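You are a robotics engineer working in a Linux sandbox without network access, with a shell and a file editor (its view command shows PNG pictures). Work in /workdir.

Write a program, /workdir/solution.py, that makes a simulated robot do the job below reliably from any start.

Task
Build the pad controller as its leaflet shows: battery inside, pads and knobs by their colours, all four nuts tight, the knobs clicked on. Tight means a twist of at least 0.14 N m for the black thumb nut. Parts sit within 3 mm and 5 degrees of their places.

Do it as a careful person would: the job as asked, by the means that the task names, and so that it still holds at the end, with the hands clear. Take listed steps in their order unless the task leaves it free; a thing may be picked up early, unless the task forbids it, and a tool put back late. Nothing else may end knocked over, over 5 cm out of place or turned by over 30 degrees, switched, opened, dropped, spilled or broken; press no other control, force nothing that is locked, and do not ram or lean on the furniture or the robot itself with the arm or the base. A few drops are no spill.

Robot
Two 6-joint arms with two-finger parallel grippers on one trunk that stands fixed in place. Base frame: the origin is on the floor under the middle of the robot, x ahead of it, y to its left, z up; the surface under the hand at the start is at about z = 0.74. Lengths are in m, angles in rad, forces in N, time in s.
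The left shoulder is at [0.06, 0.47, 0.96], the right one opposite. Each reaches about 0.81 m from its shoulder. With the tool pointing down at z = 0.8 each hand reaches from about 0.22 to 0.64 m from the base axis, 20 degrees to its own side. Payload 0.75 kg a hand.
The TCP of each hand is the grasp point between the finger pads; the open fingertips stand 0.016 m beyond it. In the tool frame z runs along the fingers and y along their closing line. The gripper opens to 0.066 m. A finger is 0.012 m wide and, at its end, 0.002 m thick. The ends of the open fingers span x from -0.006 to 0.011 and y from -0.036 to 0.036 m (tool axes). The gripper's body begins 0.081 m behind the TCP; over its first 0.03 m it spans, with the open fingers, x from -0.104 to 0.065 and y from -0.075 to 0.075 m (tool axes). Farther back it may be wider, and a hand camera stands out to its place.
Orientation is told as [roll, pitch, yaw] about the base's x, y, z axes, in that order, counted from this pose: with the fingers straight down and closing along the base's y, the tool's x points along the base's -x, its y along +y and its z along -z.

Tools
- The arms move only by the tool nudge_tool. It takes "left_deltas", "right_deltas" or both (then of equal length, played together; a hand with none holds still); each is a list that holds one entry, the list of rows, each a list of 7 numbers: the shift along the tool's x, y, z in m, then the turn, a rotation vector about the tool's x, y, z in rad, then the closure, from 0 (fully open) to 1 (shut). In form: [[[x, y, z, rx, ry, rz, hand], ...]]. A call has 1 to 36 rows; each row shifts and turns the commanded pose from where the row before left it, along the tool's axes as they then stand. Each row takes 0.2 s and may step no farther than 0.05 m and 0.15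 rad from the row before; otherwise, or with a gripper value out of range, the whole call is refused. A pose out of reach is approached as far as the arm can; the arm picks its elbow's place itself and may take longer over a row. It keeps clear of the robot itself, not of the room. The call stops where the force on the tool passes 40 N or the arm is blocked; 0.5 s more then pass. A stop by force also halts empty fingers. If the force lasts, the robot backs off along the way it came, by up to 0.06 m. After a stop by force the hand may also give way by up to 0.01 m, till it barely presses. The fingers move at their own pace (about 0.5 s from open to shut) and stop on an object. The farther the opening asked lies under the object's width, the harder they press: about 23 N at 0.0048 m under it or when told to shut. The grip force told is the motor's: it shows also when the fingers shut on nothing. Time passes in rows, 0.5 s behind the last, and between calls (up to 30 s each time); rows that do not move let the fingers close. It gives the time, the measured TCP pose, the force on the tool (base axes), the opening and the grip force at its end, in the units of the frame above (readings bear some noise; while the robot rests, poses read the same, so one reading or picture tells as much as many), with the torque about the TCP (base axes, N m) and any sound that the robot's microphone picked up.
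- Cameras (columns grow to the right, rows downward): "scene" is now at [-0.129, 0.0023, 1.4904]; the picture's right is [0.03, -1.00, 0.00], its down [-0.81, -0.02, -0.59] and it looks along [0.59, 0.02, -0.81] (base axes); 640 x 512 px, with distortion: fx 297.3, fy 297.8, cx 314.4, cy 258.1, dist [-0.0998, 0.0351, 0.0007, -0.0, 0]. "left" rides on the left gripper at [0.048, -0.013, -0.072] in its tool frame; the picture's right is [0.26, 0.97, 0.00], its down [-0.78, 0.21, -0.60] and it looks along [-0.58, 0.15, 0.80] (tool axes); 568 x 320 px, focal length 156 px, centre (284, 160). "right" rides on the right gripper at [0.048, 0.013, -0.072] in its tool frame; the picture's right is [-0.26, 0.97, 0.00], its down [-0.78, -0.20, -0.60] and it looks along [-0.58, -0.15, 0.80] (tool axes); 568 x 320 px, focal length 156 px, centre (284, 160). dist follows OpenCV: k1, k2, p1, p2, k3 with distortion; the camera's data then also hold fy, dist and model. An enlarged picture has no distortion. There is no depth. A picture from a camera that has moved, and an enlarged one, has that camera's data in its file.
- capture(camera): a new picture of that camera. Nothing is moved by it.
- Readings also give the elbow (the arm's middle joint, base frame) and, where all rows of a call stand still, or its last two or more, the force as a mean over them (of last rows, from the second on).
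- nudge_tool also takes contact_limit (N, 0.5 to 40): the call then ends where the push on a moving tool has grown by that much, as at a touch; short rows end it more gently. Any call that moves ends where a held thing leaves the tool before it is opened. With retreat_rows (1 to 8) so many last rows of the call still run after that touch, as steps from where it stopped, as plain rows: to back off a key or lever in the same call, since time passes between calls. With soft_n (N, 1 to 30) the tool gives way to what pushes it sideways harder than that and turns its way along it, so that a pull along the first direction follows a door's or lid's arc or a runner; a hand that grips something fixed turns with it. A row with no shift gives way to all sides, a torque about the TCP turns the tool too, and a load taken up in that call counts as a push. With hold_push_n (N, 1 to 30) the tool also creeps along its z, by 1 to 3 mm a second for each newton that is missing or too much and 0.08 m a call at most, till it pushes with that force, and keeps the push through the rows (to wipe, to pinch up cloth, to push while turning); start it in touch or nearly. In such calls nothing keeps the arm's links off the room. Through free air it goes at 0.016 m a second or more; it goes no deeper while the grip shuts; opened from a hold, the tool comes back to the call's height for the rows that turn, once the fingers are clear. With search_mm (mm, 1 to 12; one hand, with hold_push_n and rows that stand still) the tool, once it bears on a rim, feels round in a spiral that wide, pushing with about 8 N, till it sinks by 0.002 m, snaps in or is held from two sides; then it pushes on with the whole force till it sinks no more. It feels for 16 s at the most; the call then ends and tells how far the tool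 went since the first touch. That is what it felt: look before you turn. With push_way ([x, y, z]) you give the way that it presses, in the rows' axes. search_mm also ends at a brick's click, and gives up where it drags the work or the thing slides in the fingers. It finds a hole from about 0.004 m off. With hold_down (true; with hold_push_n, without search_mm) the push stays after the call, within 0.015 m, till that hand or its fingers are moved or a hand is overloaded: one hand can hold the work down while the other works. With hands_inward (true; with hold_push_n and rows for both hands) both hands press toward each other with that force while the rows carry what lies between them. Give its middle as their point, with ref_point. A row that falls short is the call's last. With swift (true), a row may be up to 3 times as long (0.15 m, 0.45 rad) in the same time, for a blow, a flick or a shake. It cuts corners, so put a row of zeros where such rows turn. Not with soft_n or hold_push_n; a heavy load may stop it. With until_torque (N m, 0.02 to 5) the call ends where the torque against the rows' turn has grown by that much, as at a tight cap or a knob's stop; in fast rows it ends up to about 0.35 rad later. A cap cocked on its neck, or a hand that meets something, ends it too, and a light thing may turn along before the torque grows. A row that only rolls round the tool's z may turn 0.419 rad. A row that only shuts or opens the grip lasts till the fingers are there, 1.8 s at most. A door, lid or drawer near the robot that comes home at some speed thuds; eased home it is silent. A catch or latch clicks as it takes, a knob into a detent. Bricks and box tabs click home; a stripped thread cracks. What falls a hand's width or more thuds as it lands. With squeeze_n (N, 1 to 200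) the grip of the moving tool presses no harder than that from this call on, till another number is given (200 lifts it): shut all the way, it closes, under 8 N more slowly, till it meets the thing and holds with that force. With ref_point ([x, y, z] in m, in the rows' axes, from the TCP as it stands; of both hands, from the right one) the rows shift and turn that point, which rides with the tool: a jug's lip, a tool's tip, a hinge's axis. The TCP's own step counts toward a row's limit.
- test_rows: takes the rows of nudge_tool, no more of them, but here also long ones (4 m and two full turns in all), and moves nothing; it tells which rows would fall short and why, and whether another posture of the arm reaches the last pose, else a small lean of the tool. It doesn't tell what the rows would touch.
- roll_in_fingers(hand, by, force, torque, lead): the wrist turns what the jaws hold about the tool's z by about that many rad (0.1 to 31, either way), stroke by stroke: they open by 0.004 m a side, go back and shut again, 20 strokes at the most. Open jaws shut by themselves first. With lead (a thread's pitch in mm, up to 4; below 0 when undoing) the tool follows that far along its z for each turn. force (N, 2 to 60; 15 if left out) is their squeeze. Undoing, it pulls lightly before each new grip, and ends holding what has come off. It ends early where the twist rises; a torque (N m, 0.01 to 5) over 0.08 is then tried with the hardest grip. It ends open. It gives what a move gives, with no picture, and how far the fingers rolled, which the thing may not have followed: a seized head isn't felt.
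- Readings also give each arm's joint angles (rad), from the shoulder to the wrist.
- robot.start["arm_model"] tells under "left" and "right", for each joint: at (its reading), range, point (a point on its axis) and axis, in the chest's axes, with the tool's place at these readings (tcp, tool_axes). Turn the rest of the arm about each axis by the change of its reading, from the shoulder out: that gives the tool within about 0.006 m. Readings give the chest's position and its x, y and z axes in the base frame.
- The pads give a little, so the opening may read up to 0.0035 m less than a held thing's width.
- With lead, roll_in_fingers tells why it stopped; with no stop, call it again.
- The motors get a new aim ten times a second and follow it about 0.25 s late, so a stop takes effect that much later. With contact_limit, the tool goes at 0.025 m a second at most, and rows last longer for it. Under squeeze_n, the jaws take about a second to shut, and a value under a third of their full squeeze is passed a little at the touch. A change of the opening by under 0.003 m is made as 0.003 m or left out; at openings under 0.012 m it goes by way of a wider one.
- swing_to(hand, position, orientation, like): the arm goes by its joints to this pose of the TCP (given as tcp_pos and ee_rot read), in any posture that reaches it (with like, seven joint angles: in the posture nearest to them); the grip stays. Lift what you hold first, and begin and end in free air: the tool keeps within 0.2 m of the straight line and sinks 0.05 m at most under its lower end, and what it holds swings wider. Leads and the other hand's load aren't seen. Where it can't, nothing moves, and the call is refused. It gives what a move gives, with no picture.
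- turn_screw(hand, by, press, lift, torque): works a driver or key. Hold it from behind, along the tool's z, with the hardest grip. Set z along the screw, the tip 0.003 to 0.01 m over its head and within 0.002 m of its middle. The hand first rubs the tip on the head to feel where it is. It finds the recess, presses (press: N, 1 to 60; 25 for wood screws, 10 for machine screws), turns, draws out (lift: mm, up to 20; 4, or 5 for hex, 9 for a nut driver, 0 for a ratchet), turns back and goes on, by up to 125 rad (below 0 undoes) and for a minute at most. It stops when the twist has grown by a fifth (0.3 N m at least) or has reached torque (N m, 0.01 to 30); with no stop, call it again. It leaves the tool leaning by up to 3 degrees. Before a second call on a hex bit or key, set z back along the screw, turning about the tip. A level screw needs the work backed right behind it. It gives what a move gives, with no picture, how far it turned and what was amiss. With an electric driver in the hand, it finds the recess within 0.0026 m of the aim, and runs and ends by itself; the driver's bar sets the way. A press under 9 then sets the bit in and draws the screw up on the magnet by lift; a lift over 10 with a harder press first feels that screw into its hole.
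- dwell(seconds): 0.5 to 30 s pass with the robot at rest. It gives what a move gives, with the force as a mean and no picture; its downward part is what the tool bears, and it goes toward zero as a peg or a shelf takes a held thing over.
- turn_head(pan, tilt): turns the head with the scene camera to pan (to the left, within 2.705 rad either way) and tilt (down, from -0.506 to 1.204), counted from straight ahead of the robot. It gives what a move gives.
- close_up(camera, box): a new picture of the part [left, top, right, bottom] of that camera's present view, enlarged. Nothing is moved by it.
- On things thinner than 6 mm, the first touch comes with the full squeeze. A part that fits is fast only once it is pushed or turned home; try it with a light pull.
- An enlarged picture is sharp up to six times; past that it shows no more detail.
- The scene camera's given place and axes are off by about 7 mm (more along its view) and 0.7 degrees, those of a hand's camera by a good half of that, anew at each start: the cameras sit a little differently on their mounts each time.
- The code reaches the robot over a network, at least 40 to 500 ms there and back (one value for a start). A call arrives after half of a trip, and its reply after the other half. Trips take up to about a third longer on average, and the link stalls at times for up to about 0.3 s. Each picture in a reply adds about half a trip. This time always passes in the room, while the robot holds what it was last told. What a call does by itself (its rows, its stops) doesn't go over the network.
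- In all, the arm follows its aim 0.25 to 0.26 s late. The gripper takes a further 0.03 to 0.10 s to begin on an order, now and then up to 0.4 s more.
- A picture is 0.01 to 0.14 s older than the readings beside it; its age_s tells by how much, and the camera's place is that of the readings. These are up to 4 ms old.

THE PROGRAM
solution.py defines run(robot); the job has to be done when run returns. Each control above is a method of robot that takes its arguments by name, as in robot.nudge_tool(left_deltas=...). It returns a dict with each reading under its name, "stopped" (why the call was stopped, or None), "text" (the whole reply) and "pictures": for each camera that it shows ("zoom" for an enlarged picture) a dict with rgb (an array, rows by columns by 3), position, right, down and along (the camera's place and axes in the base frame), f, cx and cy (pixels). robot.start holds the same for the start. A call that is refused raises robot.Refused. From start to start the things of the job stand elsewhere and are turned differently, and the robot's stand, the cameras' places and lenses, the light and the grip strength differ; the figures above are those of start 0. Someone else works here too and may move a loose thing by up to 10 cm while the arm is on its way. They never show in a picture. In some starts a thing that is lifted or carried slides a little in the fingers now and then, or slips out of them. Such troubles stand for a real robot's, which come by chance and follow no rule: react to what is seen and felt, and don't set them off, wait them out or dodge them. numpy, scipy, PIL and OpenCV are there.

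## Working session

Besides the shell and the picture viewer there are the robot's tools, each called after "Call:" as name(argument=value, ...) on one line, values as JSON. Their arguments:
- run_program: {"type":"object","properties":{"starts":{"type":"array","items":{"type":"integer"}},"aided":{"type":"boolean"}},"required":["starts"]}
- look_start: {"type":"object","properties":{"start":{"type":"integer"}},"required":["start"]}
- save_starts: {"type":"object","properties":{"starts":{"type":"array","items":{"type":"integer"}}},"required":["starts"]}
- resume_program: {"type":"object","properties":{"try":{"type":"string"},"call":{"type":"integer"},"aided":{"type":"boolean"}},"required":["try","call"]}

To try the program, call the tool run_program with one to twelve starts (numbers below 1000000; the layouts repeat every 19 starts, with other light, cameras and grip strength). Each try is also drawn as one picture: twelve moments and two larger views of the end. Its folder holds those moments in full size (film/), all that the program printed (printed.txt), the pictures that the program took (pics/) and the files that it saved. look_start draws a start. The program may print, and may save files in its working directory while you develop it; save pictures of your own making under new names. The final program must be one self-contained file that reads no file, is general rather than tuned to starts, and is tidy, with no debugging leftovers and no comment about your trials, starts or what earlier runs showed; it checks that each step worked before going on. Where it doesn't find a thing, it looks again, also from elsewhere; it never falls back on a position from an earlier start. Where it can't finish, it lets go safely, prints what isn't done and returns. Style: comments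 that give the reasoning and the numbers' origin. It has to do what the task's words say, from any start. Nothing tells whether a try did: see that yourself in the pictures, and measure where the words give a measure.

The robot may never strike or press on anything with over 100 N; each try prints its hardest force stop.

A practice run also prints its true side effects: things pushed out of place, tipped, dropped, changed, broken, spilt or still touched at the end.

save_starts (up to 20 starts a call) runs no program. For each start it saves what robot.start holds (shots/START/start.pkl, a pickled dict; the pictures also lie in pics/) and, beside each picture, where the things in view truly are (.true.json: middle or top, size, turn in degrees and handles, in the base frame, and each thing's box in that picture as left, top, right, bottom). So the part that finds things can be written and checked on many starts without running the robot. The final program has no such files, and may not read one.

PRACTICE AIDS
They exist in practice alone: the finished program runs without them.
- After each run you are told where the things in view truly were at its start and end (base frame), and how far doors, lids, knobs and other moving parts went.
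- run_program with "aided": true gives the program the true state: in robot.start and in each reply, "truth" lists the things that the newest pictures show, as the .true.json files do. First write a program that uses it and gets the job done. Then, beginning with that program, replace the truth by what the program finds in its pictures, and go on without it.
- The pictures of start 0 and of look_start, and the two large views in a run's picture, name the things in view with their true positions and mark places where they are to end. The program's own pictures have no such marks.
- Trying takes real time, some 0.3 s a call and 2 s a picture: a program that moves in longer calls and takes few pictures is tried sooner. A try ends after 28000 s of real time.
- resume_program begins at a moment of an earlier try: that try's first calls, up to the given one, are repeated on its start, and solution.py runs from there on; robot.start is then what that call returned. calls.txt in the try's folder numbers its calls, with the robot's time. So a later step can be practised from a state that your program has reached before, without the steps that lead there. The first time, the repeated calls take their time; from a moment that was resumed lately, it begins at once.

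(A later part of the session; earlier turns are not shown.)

```bash
cd /workdir; grep -E 'push|heard|> (step|click|tighten|run_down)|lower|gauge|nip|TROUBLE|roll|is_seated' runs/021_start0/trace.txt | sed -e 's/slot [a-z ]*\[[^]]*\]//' | cut -c1-130
```

```text
 501      0 > step 
 520    625       lower right (371.1 -64.9 60.6 y-90.5 t0.1) = 6.26 F[-0.7 -1.1 10. ] tool(370.5 -64.8 66.9 y-90.3 t0.2) [3 calls]
 524    629       lower right (371.1 -64.9 60.6 y-90.5 t0.1) = -1.24 F[-0.7 -1.1  5. ] tool(370.5 -65.1 59.4 y-90.3 t0.2) [3 calls
 530    634       fit#6 is_seated s0.92 L120 d[-0.1 -0.2 -0.8  0.1 -0.2  0.1]
 530    634     is_seated right purple knob(370.5 -59.9 41.0 y-89.8 t0.3) (371.2 -60.1 42.1 y-90.0 t0.1) = True (371.1 -59.7 41.9 
 530    634   > click 
 532    634       fit#8 gauge s0.94 L120 d[ 0.3  0.1 -0.9 -0.6  0.3 -0. ]
 532    634     gauge right  purple knob(371.2 -60.1 40.9 y180.0 t0.1) = 0.83  [2 calls] 
 539    640     lower right (370.9 -64.2 65.5 y-89.9 t0.0) = 8.71 F[-3.2 -4.7  6.4] tool(370.3 -64.0 74.2 y-89.8 t0.3) [3 calls] 
 540    642     push 10 = None F[ 3.   4.8 12.5] tool(370.5 -63.6 74.1 y-89.7 t0.1)  
 541    643     push 16 = None F[ 1.3  0.8 16.6] tool(370.7 -63.5 73.9 y-89.5 t0.1)  
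 542    644     push 21 = None F[ 0.4 -0.7 18.1] tool(370.6 -63.5 73.9 y-89.6 t0.1)  
 543    645     push 25 = None F[ 0.5  0.7 21.2] tool(370.7 -63.5 73.8 y-89.6 t0.1)  
 544    646     !! nudge_tool None {'heard': 'snap'}
 544    646     push 29 = None F[ 2.5  1.5 23.1] tool(370.7 -63.9 72.9 y-89.6 t0.1)  
 547    650 > step 
 569    668       lower right (342.0 -64.0 61.8 y-89.9 t0.1) = -1.50 F[-0.2  0.5  3.7] tool(342.2 -64.4 60.3 y-90.0 t0.2) [5 calls
 575    672       fit#14 is_seated s0.99 L120 d[ 0.2  0.1 -1.4  0.   0.6 -0.1]
 575    672     is_seated right black knob(342.2 -60.0 40.7 y-90.2 t0.3) (341.9 -59.9 42.0 y-90.0 t0.1) = True (342.2 -59.8 41.9 y
 575    672   > click 
 577    672       fit#16 gauge s0.97 L121 d[-0.   0.5 -1.5 -1.1 -0.  -0. ]
 577    672     gauge right  black knob(341.9 -59.9 40.9 y180.0 t0.1) = 0.48  [2 calls] 
 584    679     lower right (342.0 -64.3 65.1 y-89.6 t0.0) = 8.88 F[-1.7 -1.3  7.7] tool(341.6 -63.4 74.0 y-89.5 t0.1) [3 calls] 
 585    680     push 10 = None F[ 3.1  4.6 14.4] tool(341.2 -63.4 73.8 y-89.6 t0.2)  
 586    681     !! nudge_tool None {'heard': 'snap'}
 586    681     push 16 = None F[-1.3 -2.1 14.4] tool(341.3 -63.6 72.9 y-89.7 t0.2)  
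 589    685 > step 
 604    702     lower right (299.9 91.8 20.7 y-90.3 t20.1) = 1.23 F[-0.9 -4.8  5.2] tool(301.6 94.2 21.9 y-90.2 t20.5) [3 calls] 
 629    732       lower left (456.2 41.9 65.0 y30.1 t0.4) = -0.26 F[ 1.7 -2.2 10.6] tool(456.3 42.2 64.7 y30.3 t0.4) [5 calls] 
 635    736       fit#26 is_seated s0.91 L108 d[-0.5 -0.7  0.2 -0.   0.   0.3]
 635    736     is_seated left nut(456.4 42.4 44.5 y30.2 t0.1) (455.5 43.1 44.7 y30.3 t0.0) = True (455.5 42.4 44.6 y30.4 t0.1) tr
 635    736   > tighten 
 635    736     > run_down left  nut(455.5 43.1 41.5 y-179.7 t0.0)
 636    738       roll -1474.41 = None Tz -0.02 gap 65.6 tool(456.2 41.4 107.9 y114.4 t0.2)  
 638    738         fit#28 gauge s0.99 L108 d[-0.6  0.9  3.3  1.2  0.8 -0. ]
 638    738       gauge left  nut(455.5 43.1 41.5 y-179.7 t0.0) = 5.08  [2 calls] 
 649    750       roll 5600.00 = None Tz -0.01 gap 19.5 tool(456.1 43.1 61.3 y154.4 t0.2)  
 652    755       roll -5592.00 = None Tz 0.01 gap 27.5 tool(457.1 42.1 62.9 y114.2 t0.2)  
 654    755         fit#30 gauge s0.92 L101 d[-0.1  0.6 -0.4  0.7  0.6 -0. ]
 654    755       gauge left  nut(456.3 42.3 44.0 y-179.5 t0.2) = 4.47  [2 calls] 
 659    763       roll 5600.00 = None Tz 0.05 gap 19.8 tool(455.5 43.4 62.8 y154.7 t0.3)  
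 662    768       roll -5587.70 = None Tz 0.00 gap 27.8 tool(456.3 42.8 63.4 y114.2 t0.2)  
 664    768         fit#32 gauge s0.93 L110 d[-0.1  0.7 -0.7  0.5  0.4 -0. ]
 664    768       gauge left  nut(456.5 42.5 43.5 y-179.7 t0.6) = 3.81  [2 calls] 
 668    774       roll 5600.00 = None Tz 0.04 gap 19.8 tool(456.9 42.6 61.0 y154.7 t0.1)  
 671    779       roll -5587.11 = None Tz 0.03 gap 27.8 tool(457.3 42.1 63.0 y114.4 t0.2)  
 673    779         fit#34 gauge s0.93 L101 d[ 0.2  0.7 -0.9  0.3  0.3 -0. ]
 673    779       gauge left  nut(456.1 42.5 42.6 y-179.6 t0.4) = 2.94  [2 calls] 
 677    785       roll 5600.00 = None Tz 0.01 gap 19.5 tool(456.3 43.5 61.9 y154.8 t0.2)  
 680    791       roll -5587.34 = None Tz -0.01 gap 28.5 tool(457.1 43.4 64.7 y114.9 t0.1)  
 682    791         fit#36 gauge s0.91 L101 d[-0.2  0.3 -0.7  0.3  0.7 -0. ]
 682    791       gauge left  nut(455.7 43.0 41.6 y-179.6 t0.5) = 2.14  [2 calls] 
 686    797       roll 5600.00 = None Tz 0.04 gap 19.8 tool(454.9 45.0 61.7 y154.8 t0.4)  
 689    802       roll -5584.90 = None Tz 0.00 gap 27.8 tool(454.8 45.7 61.0 y114.5 t0.4)  
 691    802         fit#38 gauge s0.89 L110 d[-0.2  0.6 -0.7  0.3  0.7 -0. ]
 691    802       gauge left  nut(456.1 43.7 40.8 y-179.3 t0.4) = 1.08  [2 calls] 
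 695    806       roll 250.00 = None Tz 0.02 gap 19.8 tool(454.7 44.9 62.4 y101.3 t0.2)  
 696    807       roll 280.00 = None Tz 0.02 gap 19.8 tool(454.7 44.9 62.3 y85.2 t0.2)  
 697    807       roll 280.00 = None Tz 0.03 gap 19.8 tool(454.6 44.9 62.3 y69.1 t0.2)  
 698    808       roll 280.00 = None Tz 0.01 gap 19.8 tool(454.5 45.0 62.2 y53.0 t0.2)  
 699    809       roll 280.00 = None Tz 0.03 gap 19.8 tool(454.5 45.0 62.1 y37.0 t0.2)  
 700    810       roll 280.00 = None Tz 0.05 gap 19.8 tool(454.4 45.1 62.1 y21.0 t0.1)  
 701    811       roll 280.00 = None Tz 0.05 gap 19.8 tool(454.4 45.2 62.0 y4.7 t0.2)  
 702    811       roll 280.00 = None Tz 0.05 gap 19.8 tool(454.5 45.3 62.0 y-11.1 t0.1)  
 703    812       roll 280.00 = None Tz 0.04 gap 19.8 tool(454.4 45.4 61.9 y-27.0 t0.2)  
 704    813       roll 280.00 = None Tz 0.06 gap 19.8 tool(454.5 45.4 61.9 y-43.2 t0.2)  
 705    814       roll 280.00 = None Tz 0.05 gap 19.8 tool(454.6 45.4 61.8 y-59.0 t0.2)  
 706    814       roll 280.00 = None Tz 0.02 gap 19.8 tool(454.6 45.5 61.8 y-75.2 t0.3)  
 707    815       roll 280.00 = None Tz 0.05 gap 19.8 tool(454.8 45.4 61.7 y-91.3 t0.2)  
 708    816       roll 280.00 = None Tz 0.04 gap 19.8 tool(454.9 45.5 61.6 y-107.2 t0.1)  
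 709    817       roll 280.00 = None Tz 0.01 gap 19.8 tool(454.9 45.5 61.5 y-123.5 t0.1)  
 710    818       roll 280.00 = None Tz 0.01 gap 19.8 tool(454.9 45.3 61.6 y-139.4 t0.2)  
 711    818       roll 280.00 = None Tz 0.05 gap 19.8 tool(455.2 44.8 61.5 y-155.6 t0.1)  
 712    819       roll 280.00 = None Tz 0.04 gap 19.8 tool(455.2 44.9 61.5 y-171.3 t0.1)  
 713    820       roll 280.00 = None Tz 0.04 gap 19.8 tool(455.1 44.7 61.5 y172.6 t0.2)  
 714    821       roll 280.00 = None Tz 0.02 gap 19.8 tool(455.1 44.6 61.4 y156.2 t0.1)  
 717    826       roll -5563.53 = None Tz 0.04 gap 27.8 tool(456.0 44.0 62.8 y114.7 t0.2)  
 719    826         fit#40 gauge s0.86 L101 d[-0.1  0.5 -1.2  0.2  0.9 -0. ]
 719    826       gauge left  nut(455.2 44.3 39.9 y-179.1 t0.4) = -0.02  [2 calls] 
 728    834       roll 250.00 = None Tz 0.02 gap 19.5 tool(455.1 44.2 63.0 y100.9 t0.2)  
 729    835       roll 280.00 = None Tz -0.01 gap 19.5 tool(455.0 44.2 62.9 y85.3 t0.2)  
 730    835       roll 280.00 = None Tz 0.09 gap 19.5 tool(454.8 44.2 62.9 y69.2 t0.2)  
 731    836       roll 280.00 = None Tz 0.04 gap 19.5 tool(454.6 44.3 62.8 y53.1 t0.2)  
 732    837       roll 280.00 = None Tz 0.04 gap 19.5 tool(454.5 44.3 62.8 y37.1 t0.3)  
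 733    838       roll 280.00 = None Tz 0.06 gap 19.5 tool(454.4 44.5 62.7 y20.9 t0.2)  
 734    838       roll 280.00 = None Tz 0.03 gap 19.5 tool(454.4 44.6 62.7 y5.3 t0.3)  
 735    839       roll 280.00 = None Tz 0.01 gap 19.5 tool(454.4 44.8 62.7 y-10.8 t0.3)  
 736    840       roll 280.00 = None Tz 0.05 gap 19.5 tool(454.7 45.2 62.5 y-27.0 t0.3)  
 737    841       roll 280.00 = None Tz 0.03 gap 19.5 tool(454.9 45.4 62.5 y-43.3 t0.3)  
 738    842       roll 280.00 = None Tz -0.02 gap 19.5 tool(455.1 45.6 62.3 y-59.2 t0.3)  
 739    842       roll 280.00 = None Tz 0.06 gap 19.5 tool(455.3 45.7 62.3 y-75.0 t0.3)  
 740    843       roll 280.00 = None Tz 0.02 gap 19.5 tool(455.4 45.7 62.3 y-91.4 t0.2)  
 741    844       roll 280.00 = None Tz 0.07 gap 19.5 tool(455.6 45.7 62.4 y-107.3 t0.2)  
 742    845       roll 280.00 = None Tz 0.00 gap 19.5 tool(455.8 45.6 62.3 y-123.4 t0.1)  
 743    846       roll 280.00 = None Tz 0.08 gap 19.5 tool(455.9 45.2 62.1 y-138.9 t0.2)  
 744    846       roll 280.00 = None Tz 0.25 gap 19.5 tool(456.2 45.2 62.0 y-154.0 t0.3)  
 747    849     roll 0 = None Tz 0.01 gap 27.5 tool(456.4 45.2 62.4 y-153.8 t0.3)  
 749    849       fit#42 gauge s0.84 L101 d[-0.   0.4 -0.8 -0.3  0.6 -0. ]
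 749    849     gauge left  nut(455.1 44.4 38.6 y-179.0 t0.6) = -0.57  [2 calls] 
 755    854     roll 100.00 = None Tz 0.26 gap 19.8 tool(452.7 43.7 59.2 y-157.9 t0.4)  
 756    855     roll 100.00 = None Tz 0.21 gap 19.8 tool(453.3 44.0 59.0 y-164.1 t0.4)  
 757    856     roll 100.00 = None Tz 0.17 gap 19.8 tool(453.7 44.4 58.5 y-170.1 t0.4)  
 758    857     roll 100.00 = None Tz 0.10 gap 19.8 tool(454.3 44.9 58.8 y-176.0 t0.3)  
 759    858     roll 100.00 = None Tz 0.15 gap 19.8 tool(454.5 45.0 58.7 y178.6 t0.2)  
 760    858     roll 100.00 = None Tz 0.24 gap 19.8 tool(454.8 44.9 58.8 y173.6 t0.3)  
 762    860     nip left  nut(455.1 44.4 38.6 y-179.0 t0.6) = 205.00  [16 calls] 
```

```bash
cd /workdir && ls && ls dev dev/src runs && wc -l dev/src/*.py
```

```text
dev
pics
runs
shots
solution.py
start0
dev:
__pycache__
build.py
ed.py
exp
joints.py
kin.py
mont.py
pm.py
rec.py
refit.py
show.py
sol.py
soldev.py
src
t_cal.py
t_detect.py
tail.py
tools.py
traced.py

dev/src:
10_geometry.py
20_shapes.py
30_parts.py
40_fit.py
50_finding.py
60_arm.py
70_bench.py
75_planning.py
80_job.py

runs:
002_start1
003_start0
004_start0
005_start0
006_start19
006_start20
006_start21
006_start22
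006_start23
006_start24
006_start26
006_start30
006_start32
006_start34
007_start0
008_start0
008_start19
009_start0
010_start0
011_start0
012_start0
013_start0
014_start0
015_start0
016_start0
017_start0
018_start0
019_start0
020_start0
021_start0
  125 dev/src/10_geometry.py
  133 dev/src/20_shapes.py
  126 dev/src/30_parts.py
  246 dev/src/40_fit.py
  194 dev/src/50_finding.py
  256 dev/src/60_arm.py
  144 dev/src/70_bench.py
  218 dev/src/75_planning.py
  489 dev/src/80_job.py
 1931 total
```

```bash
cd /workdir && cat dev/src/80_job.py
```

```text
# ---------------------------------------------------------------------------------------------
# The job.
# ---------------------------------------------------------------------------------------------

PECKS = np.vstack([[0, 0], circle(2.6)[[0, 12, 4, 16, 8, 20]], circle(5)[[0, 12, 6, 18, 3, 15, 9, 21]]]) * MM
TIGHT = 0.14  # N m, from the task
ROLL_FRICTION, SNUG = 0.045, 0.12  # the twist read on a free nut, and three times its scatter above that
PITCH = 1 * MM  # an M6 thread
STROKE = 5.6  # nearly all that the last joint can turn
NUT_GAP = 28 * MM


class Job:
    def __init__(self, robot):
        self.robot = robot
        self.arms = [Arm(robot, side) for side in SHOULDERS]
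        self.bench = Bench(robot)
        self.planner = Planner(self.bench, self.arms)
        self.load = self.held = None  # a part in a hand, and its pose there

    # Getting about

    @staticmethod
    def rest_of(arm):
        return pose(DOWNWARD, arm.shoulder + [0.3, 0, 0.04])  # outside the head's view of the kit

    def park(self, arms):
        for arm in arms:
            if norm(arm.tool[:3, 3] - self.rest_of(arm)[:3, 3]) > 0.04:
                self.travel(arm, self.rest_of(arm))

    def travel(self, arm, goal):
        """Up, across and down, no higher than it takes to clear what lies between."""
        points = hand_points(max(arm.gap, (1 - arm.closure) * WIDEST), 0.012)
        if self.load:
            points = np.vstack([points, footprints(self.held[None], self.load.kind)[0]])
        start = arm.tool
        tools = np.array([start] + [arm.tool_at(q) for q in arm.line(start, goal, 0.06)])
        needed = tools[:, 2, 3] + depth_in(self.bench.heights(self.load, 0.009), tools, points)
        height = needed.max() + (0.011 if self.load else 0.025)
        first, last = (raised(end, max(0, height - end[2, 3])) for end in (start, goal))
        arm.move(first, first, last, last, goal, speed=0.14 if self.load else 0.19)

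    # Looking

    def calibrate(self, arm):
        """Look at the own fingers, then at the nearest sheet with the wrist turned all ways."""
        for gap in (0.04, 0.02):
            arm.fingers_to(gap)
            arm.learn_fingers()
        sheets = [part for part in self.bench.loose if part.kind.large] or [self.bench.case]
        part = min(sheets, key=lambda part: norm(part.middle - arm.shoulder))
        outward = unit((part.middle - arm.shoulder) * [1, 1, 0])
        facing, learnt = rot_z(np.arctan2(outward[1], outward[0])), 0
        for roll, lean, side in ((0, 10, 0), (1.2, 0, 15), (2.4, 20, -10), (0.3, 30, -10), (-1.2, 0, -15),
                                 (-2.4, 15, 10), (-0.3, -10, 10)):
            for more in range(0, 40, 4):
                turn = facing @ rot_y(-(lean + more / 2) * DEG) @ rot_x(side * DEG) @ rot_z(roll) @ DOWNWARD
                at = part.middle - turn @ [0.02, 0, 0.1 if learnt else 0.14] - outward * more * 2.5 * MM
                if arm.room(pose(turn, at)) > 0.05:
                    break
            else:
                continue
            arm.open_to(WIDEST)
            self.travel(arm, pose(turn, at))
            if np.trace(arm.errors.doubt(arm.eye_in_hand, pose(at=TIP))[:3, :3]) > (0.5 * MM) ** 2:
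                arm.learn_fingers()
            learnt += arm.learn_joints(part.shape, part.at)
        self.park([arm])
        if learnt < 3:
            raise Trouble(f"the {arm.side} hand's camera didn't find the {part.kind}")

    def covers(self, arm, but=None):
        near = [part for part in self.bench.parts if part is not but and part is not self.load
                and norm(part.middle - arm.tool[:3, 3]) < 0.08 + part.kind.size[0]]
        carried = [(self.load.shape, arm.tool @ self.held, MM)] if self.load and but is not self.load else []
        return [arm.cover, *carried, *((part.shape, part.at, MM) for part in near)]

    def view_of(self, arm, kind, at):
        return arm.view(apply(arm.tool, WIDE_FRAME) if kind.large else framed(apply(at, kind.corners), 0.012))

    def sight(self, arm, part):
        """Measure with the hand's camera where a resting part is."""
        guess = part.at
        if abs(guess[2, 3] - TABLE) < 0.005 and tilt_of(guess) < 4 * DEG and part.kind not in (BOARD, PLATE):
            guess = upright(*guess[:2, 3], TABLE, yaw_of(guess))
        noise = level_spread(guess, [3, 3, 0.5], [0.2, 0.2, 0 if part.kind.round else 1.5 if part.kind.large else 4])
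        found = fit(self.view_of(arm, part.kind, guess), part.shape, guess, noise + arm.errors.doubt(arm.eye, guess),
                    self.covers(arm, part), 4000)
        part.lost = found.support < 0.58
        if part.lost:
            raise Trouble(f'the {part.kind} is not where it was')
        part.at = found.tempered

    def sight_load(self, arm):
        """Measure how the part sits in the fingers: as before, unless a slide explains the picture better."""
        kind, guess = self.load.kind, arm.tool @ self.held
        view, to_part, best = self.view_of(arm, kind, guess), adjoint(inverse(self.held) @ pose(at=TIP)), Fit(guess)
        for doubt in (spread([0.8, 0.2, 0.3], [0.4, 0.5, 0.5]), spread([2, 0.3, 2], [1.5, 4, 1.5]),
                      spread([4, 0.5, 4], [4, 12, 4])):
            found = fit(view, self.load.shape, guess, to_part @ doubt @ to_part.T, [arm.cover], 6000)
            if found.support > best.support + 0.08:
                best = found
            if best.support > 0.88:
                break
        if best.support < 0.58:
            raise Trouble(f'the {kind} is not in the fingers as it should be')
        self.load.at = best.tempered
        self.held = inverse(arm.tool) @ best.tempered

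    def vantage(self, arm, hover):
        """A pose near `hover` from which the camera sees most of the case past the sheet in the hand."""
        def vagueness(tool):
            view = arm.camera.imagine(tool @ arm.eye_in_hand(arm.errors.value))
            covers = [(arm.cover[0], tool, 3 * MM), (Shape().prism(rectangle(200, 144), 0, 8), tool @ self.held, 0)]
            outline = Outline(view, case.shape, case.at, covers)
            slope = np.einsum('ni,nij->nj', outline.normals, outline.flow)
            covariance = np.linalg.inv(slope.T @ slope * outline.length / 0.025 / max(outline.count, 1)
                                       + np.linalg.inv(spread([3, 3, 1], [0.3, 0.3, 1.5])))
            return np.sqrt(np.diag(covariance) @ [1, 1, 0, 0, 0, 0.1 ** 2]) + 0.004 * norm((tool - hover)[:3, 3])

        case = self.bench.case
        tools = [pose(at=rot_z(way) @ [shift, 0, 0]) @ hover for shift in (0, 0.06, 0.085, 0.11)
                 for way in np.arange(0, 360 if shift else 1, 30) * DEG]
        return min((tool for tool in tools if arm.room(tool) > -0.05), key=vagueness, default=hover)

    def is_seated(self, arm, part, home):
        """Look whether a part sits at `home`. If it sits askew, note how."""
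        kind = part.kind
        view, covers = self.view_of(arm, kind, home), self.covers(arm, part)[:1 if kind.large else None]
        doubts = ((spread([2, 2, 1], [0.4, 0.4, 1.5]), spread([3, 3, 6], [3, 3, 2])) if kind.large else
                  (spread([0.6, 0.6, 0.3], [0.3, 0.3, 1.5]), spread(3, [6, 6, 6 * (not kind.round)])))
        found = fit(view, kind.shape, home, doubts[0], covers, 4000)
        if found.support < 0.88:
            askew = fit(view, kind.shape, raised(home, 0.004), doubts[1], covers, 8000)
            found = askew if askew.support > found.support + 0.1 else found
        if found.support < 0.6:
            raise Trouble(f'the {kind} is not at its place')
        part.at = found.tempered
        miss = apply(inverse(home) @ part.at, kind.corners) - kind.corners
        return miss[:, 2].max() < 2.5 * MM and (kind.large or norm(miss[:4, :2].mean(0)) < 2.5 * MM)

    # Taking and putting

    @staticmethod
    def grip(arm, part, width):
        arm.fingers_to(0)
        if not -4 * MM < arm.gap - width < 3 * MM or arm.gap < MM:
            raise Trouble(f'the fingers closed to {arm.gap / MM:.0f} mm on the {part.kind}')

    def pick(self, part, move):
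        arm, grip = move.arm, move.grip
        self.park(other for other in self.arms if other is not arm)
        part.at = move.start
        arm.open_to(WIDEST if part.kind.large else grip.width + 0.02)
        self.travel(arm, raised(part.at @ grip.tool, 0.04))
        self.sight(arm, part)
        goal = part.at @ grip.tool
        arm.open_to(max(0.013, grip.width + 2 * PICK_SPARE))
        arm.settle(raised(goal, 0.022 if part.kind is CASE else 0.016), 1.8 * MM)
        arm.settle(raised(goal, 0.004), 1.2 * MM)
        arm.move(goal, learn=0)
        self.grip(arm, part, grip.width)
        self.load, self.held = part, inverse(arm.tool) @ part.at
        if part.at[2, 3] < STAND_TOP + 7 * MM:  # not in the case
            part.origin = part.at
        self.held[1, 3] -= apply(self.held @ grip.tool, TIP)[1]  # the fingers centre it
        arm.move(raised(goal, 0.02), speed=0.06)
        self.sight_load(arm)

    @staticmethod
    def lower(arm, goal):
        """Feel down to just under the goal, or till the tool lags; tells how far over the goal it is."""
        height = arm.tool_at(arm.aim)[2, 3] - goal[2, 3]
        while True:
            height = max(height - 2.5 * MM, -2 * MM)
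            arm.move(raised(goal, height), learn=0)
            over = arm.tool[2, 3] - goal[2, 3]
            if over - height > 3 * MM or height <= -2 * MM:
                return over

    def seat(self, arm, goal, enough):
        """Lower the part; where it bears on a rim, peck round about till it sinks in."""
        over = self.lower(arm, goal)
        for spot in PECKS:
            if over < enough:
                break
            beside = pose(at=goal[:3, :2] @ spot * [1, 1, 0]) @ goal
            here = arm.tool_at(arm.aim)
            here[2, 3] = goal[2, 3] + over + 2.5 * MM
            arm.move(here, here, *(raised(beside, over + more * MM) for more in (2.5, 0, -3)), learn=0)
            before, over = over, arm.tool[2, 3] - goal[2, 3]
            if before - over > 1.3 * MM:
                over = self.lower(arm, beside)
        return over

    def release(self, arm, spare=RELEASE_SPARE):
        """Stop pressing, open a little and go straight up."""
        if self.load:
            self.load.at, self.load = arm.tool @ self.held, None
        arm.relax()
        arm.fingers_to(max(0.013, arm.gap + 2 * spare + 2 * MM))
        self.withdraw(arm)

    @staticmethod
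    def withdraw(arm):
        arm.move(raised(arm.tool, 0.02), raised(arm.tool, 0.04), speed=0.06)
        arm.fingers_to(WIDEST)

    def tool_for(self, arm, at):
        goal = at @ inverse(self.held)
        if arm.room(goal) < -0.13:
            raise Trouble(f'the {self.load.kind} sits so in the fingers that its place is out of reach')
        return goal

    def set_down(self, arm, at):
        part = self.load
        self.travel(arm, raised(self.tool_for(arm, at), 0.012))
        with contextlib.suppress(Trouble):  # however it sits in the fingers, it can be put down by feel
            self.sight_load(arm)
        goal = self.tool_for(arm, at)
        arm.settle(raised(goal, 0.004), 2 * MM)
        self.lower(arm, goal)
        self.release(arm, PICK_SPARE)
        part.at = at
        self.sight(arm, part)

    def mount(self, arm, slot, at):
        """`at` is the slot's pose in the case, in the variant that suits the grip."""
        case, kind, part = self.bench.case, slot.kind, self.load
        hover = raised(self.tool_for(arm, case.at @ at), slot.entry + 0.012)
        if kind.large:
            self.travel(arm, self.vantage(arm, hover))
            self.sight(arm, case)
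            self.travel(arm, hover)
        else:
            self.travel(arm, hover)
            self.sight(arm, case)
        self.sight_load(arm)
        goal = self.tool_for(arm, case.at @ at)
        arm.settle(raised(goal, slot.entry + 0.003), 0.9 * MM, apply(self.held, kind.corners[:4]), least=3)
        over = self.seat(arm, raised(goal, slot.let_go), slot.enough)
        if over > (slot.entry - slot.let_go + slot.enough) / 2:
            raise Trouble(f"the {kind} doesn't go in")
        self.release(arm)
        if not kind.large:
            self.sight(arm, case)
        if self.is_seated(arm, part, raised(case.at @ at, slot.let_go * kind.round)):
            self.bench.loose.remove(part)
            self.bench.fill(slot, at)
            if kind.large:
                case.at = part.at @ inverse(at)

    # Nuts and knobs

    @staticmethod
    def above(arm, part, height, roll, offset=0.0):
        """The upright tool at a given roll, with its fingertips `height` over a round part's underside.

        The part is on the roll axis, or by `offset` nearer the middle of the fingers.
        """
        q = arm.joints_for(pose(DOWNWARD, part.at[:3, 3] + (height + TIP[2]) * UP))
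        q[5] = arm.sign * roll
        return arm.tool_at(q) @ pose(at=(-offset, 0, 0))

    def reach_for(self, part):
        """Bring the nearest hand that can stand upright over a round part there."""
        able = [arm for arm in self.arms if arm.room(self.above(arm, part, 0.02, 0)) > -0.13]
        if not able:
            raise Trouble(f'the {part.kind} is out of reach')
        arm = min(able, key=lambda arm: norm(arm.tool[:3, 3] - part.middle))
        self.park(other for other in self.arms if other is not arm)
        if norm(arm.tool[:3, 3] - part.middle) > 0.07:
            arm.open_to(WIDEST)
            self.travel(arm, self.above(arm, part, 0.04, 0))
        return arm

    def gauge(self, arm, slot, part):
        """Look how high a nut or knob on its pin still is over its seat."""
        self.sight(arm, self.bench.case)
        home = self.bench.case.at @ slot.at
        guess = raised(home, np.clip(part.at[2, 3] - home[2, 3], 0, slot.entry))
        found = fit(self.view_of(arm, part.kind, guess), part.shape, guess, spread([0.5, 0.5, 3], [1, 1, 0]),
                    [arm.cover], 4000)
        if found.support < 0.6:
            self.bench.fill(slot, None)
            raise Trouble(f'the {part.kind} has come off')
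        part.at = found.tempered
        return part.at[2, 3] - home[2, 3]

    def run_down(self, arm, slot, nut):
        """Turn the nut stroke by stroke until it is felt to bear on the plate.

        Fingers that slip round a seated nut roll it out of their grip, so its last millimetre goes
        in short steps, with a look at the twist after each.
        """
        for _ in range(12):
            arm.roll(-STROKE / 2 - arm.rolled)
            height = self.gauge(arm, slot, nut)
            depth = max(4 * MM, (PAD_TOP + 2.5 - PLATE_TOP) * MM - height)  # the fingers sweep over a pad
            goal = self.above(arm, nut, depth, -STROKE / 2)
            arm.open_to(NUT_GAP)
            if arm.tool[2, 3] > goal[2, 3] + 0.015:
                arm.settle(raised(goal, 0.014), 1.5 * MM)
            arm.settle(goal, 0.9 * MM)
            self.grip(arm, nut, NUT.size[0])
            arm.move(raised(arm.tool_at(arm.aim), -PITCH), learn=0)
            arm.roll(np.clip((height - 1.2 * MM) / PITCH * 2 * np.pi, 0.25, STROKE))
            while arm.torque[2] < SNUG and arm.rolled < STROKE / 2 - 0.2:
                arm.roll(0.28)
            snug = arm.torque[2] >= SNUG
            arm.relax()
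            arm.fingers_to(NUT_GAP)
            if snug:
                return
        raise Trouble("the nut doesn't run down")

    def nip(self, arm, slot, nut):
        """Take the nut in the fingers' middle, twist till they slip, and tell the twist that it bore."""
        arm.roll(min(0, STROKE / 2 - 0.7 - arm.rolled))
        if self.gauge(arm, slot, nut) > 2 * MM:
            return 0.0
        arm.settle(self.above(arm, nut, 5 * MM, arm.rolled, 3 * MM), 0.9 * MM)
        self.grip(arm, nut, NUT.size[0])
        twists = []
        # 0.6 rad takes the fingers over a rib of the knurl, where they hold best.
        while len(twists) < 6 and max(twists, default=0) < 2.2 * TIGHT:
            arm.roll(0.1)
            twists.append(arm.torque[2] - ROLL_FRICTION)
        arm.relax()
        arm.fingers_to(NUT_GAP)
        return np.mean(sorted(twists)[-2:])

    def tighten(self, slot):
        nut = Part(NUT, raised(self.bench.case.at @ slot.at, slot.let_go / 2))
        arm = self.reach_for(nut)
        twist = 0.0
        # A reading is good to 0.025 N m; a weak grip that can't show a wide margin gets several goes.
        for margin in (0.05, 0.045, 0.035, 0.025, 0.015):
            if twist < SNUG - ROLL_FRICTION:
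                self.run_down(arm, slot, nut)
            twist = self.nip(arm, slot, nut)
            if twist > TIGHT + margin:
                return self.withdraw(arm)
        raise Trouble(f'the nut bore only {twist:.2f} N m')

    def click(self, slot):
        """Press the knob home with shut fingers: it may take 25 N, and a grip slides at 19."""
        knob = Part(slot.kind, raised(self.bench.case.at @ slot.at, slot.let_go / 2))
        arm = self.reach_for(knob)
        self.gauge(arm, slot, knob)
        top = self.above(arm, knob, knob.kind.size[2], arm.rolled, TIP[0])
        arm.fingers_to(0)
        arm.settle(raised(top, 0.005), 1.2 * MM, least=2)
        snaps = arm.snaps
        if self.lower(arm, raised(top, -0.008)) < MM:
            raise Trouble(f'the fingers missed the {knob.kind}')
        for force in (10, 16, 21, 25, 29, 33, 37):
            if arm.snaps == snaps and norm(arm.force) < 34:  # the robot stops at 40 N
                arm.push(force)
        arm.relax()
        self.withdraw(arm)
        if arm.snaps == snaps and not self.holds_fast(arm, slot, knob):
            raise Trouble(f"the {knob.kind} didn't click")

    def holds_fast(self, arm, slot, knob):
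        """Try a knob with a light pull: one that has clicked takes the case along."""
        goal = self.above(arm, knob, 8 * MM, arm.rolled, TIP[0])
        arm.open_to(knob.kind.size[0] + 6 * MM)
        arm.settle(raised(goal, 0.013), 1.2 * MM)
        arm.settle(goal, 1.2 * MM)
        self.grip(arm, knob, knob.kind.size[0])
        before = self.gauge(arm, slot, knob)
        arm.move(raised(goal, 0.005), learn=0)
        after = self.gauge(arm, slot, knob)
        arm.move(goal, learn=0)
        self.release(arm)
        return after - before < MM

    # The steps

    def bring(self, part, goal, slot=None):
        for _ in range(4):
            move, last = self.planner.next_move(part, goal, slot is not None)
            in_case = inverse(self.bench.case.at) @ move.goal
            self.pick(part, move)
            if last and slot:
                self.mount(move.arm, slot, in_case)
            else:
                self.set_down(move.arm, move.goal)
            if last and (not slot or slot.filled is not None):
                return
        raise Trouble(f'the {part.kind} gets no nearer to its place')

    def look_round(self):
        self.park(self.arms)
        self.bench.survey()

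    def bring_case_near(self):
        bench, planner = self.bench, self.planner
        place = planner.working_place()
        lane = np.vstack([framed(apply(at, CASE.corners), 0.012) for at in (place, bench.case.at)])
        for part in list(bench.loose):
            if not part.kind.large and planner.in_the_way(place, part):
                slot = next(slot for slot in bench.slots if slot.kind is part.kind)
                move = planner.by_way_of(part, place @ slot.at, False, [lane])
                if not move:
                    raise Trouble(f'there is no room to put the {part.kind} aside')
                self.pick(part, move)
                self.set_down(move.arm, move.goal)
        self.bring(bench.case, place)
        self.look_round()

    def part_for(self, slot):
        """Pair places and parts of one kind from right to left, so that few have to change hands."""
        def across(other):
            return (self.bench.case.at @ other.at)[1, 3]
        parts = sorted((part for part in self.bench.loose if part.kind is slot.kind), key=lambda part: part.at[1, 3])
        if not parts:
            raise Trouble(f'no {slot.kind} is to be seen')
        rank = sum(across(other) < across(slot) for other in self.bench.slots
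                   if other.kind is slot.kind and other.filled is None)
        return parts[min(rank, len(parts) - 1)]

    def step(self, slot):
        if not np.isfinite(self.planner.awkwardness(self.bench.case.at[None], 0.012)[0]):
            self.bring_case_near()
        snaps = [arm.snaps for arm in self.arms]
        if slot.filled is None:
            self.bring(self.part_for(slot), self.bench.case.at @ slot.at, slot)
        if slot.kind is NUT:
            self.tighten(slot)
        elif slot.kind.round and snaps == [arm.snaps for arm in self.arms]:  # some click as they are put on
            self.click(slot)
        slot.done = True
        if slot.kind.large:
            self.look_round()

    def let_go(self):
        """Get both hands clear, with whatever they carry put down, and look round."""
        for arm in self.arms:
            gripping = arm.closure == 1 and arm.gap > MM
            if arm.closure == 1 and not gripping:
                self.load = None
            if gripping and self.load:
                arm.move(raised(arm.tool, 0.03), speed=0.06)
                if self.bench.case.lost:
                    self.look_round()
                self.set_down(arm, self.planner.place_for_load(arm, self.load, self.held))
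            elif gripping:
                self.release(arm)
            elif arm.tool[2, 3] < TABLE + 0.1:
                self.withdraw(arm)
        self.look_round()

    def persist(self, action, *arguments):
        """Do something; after trouble, let go, look again and retry. Tells whether it got done."""
        for attempt in range(7):
            try:
                if attempt:
                    self.let_go()
                action(*arguments)
                return True
            except (Trouble, self.robot.Refused) as trouble:
                print(f'Trouble: {trouble}.')
        return False

    def begin(self):
        for arm in self.arms:
            arm.move(self.rest_of(arm))
        self.bench.survey()

    def prepare(self):
        return self.persist(self.begin) and all(self.persist(self.calibrate, arm) for arm in self.arms)

    def build(self):
        return all(slot.done or self.persist(self.step, slot) for slot in self.bench.slots)


def run(robot):
    job = Job(robot)
    built = job.prepare() and job.build()
    job.persist(job.let_go)
    if built:
        print('The pad controller is built.')
    else:
        print('Not done:', ', '.join(str(slot.kind) for slot in job.bench.slots if not slot.done))
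```

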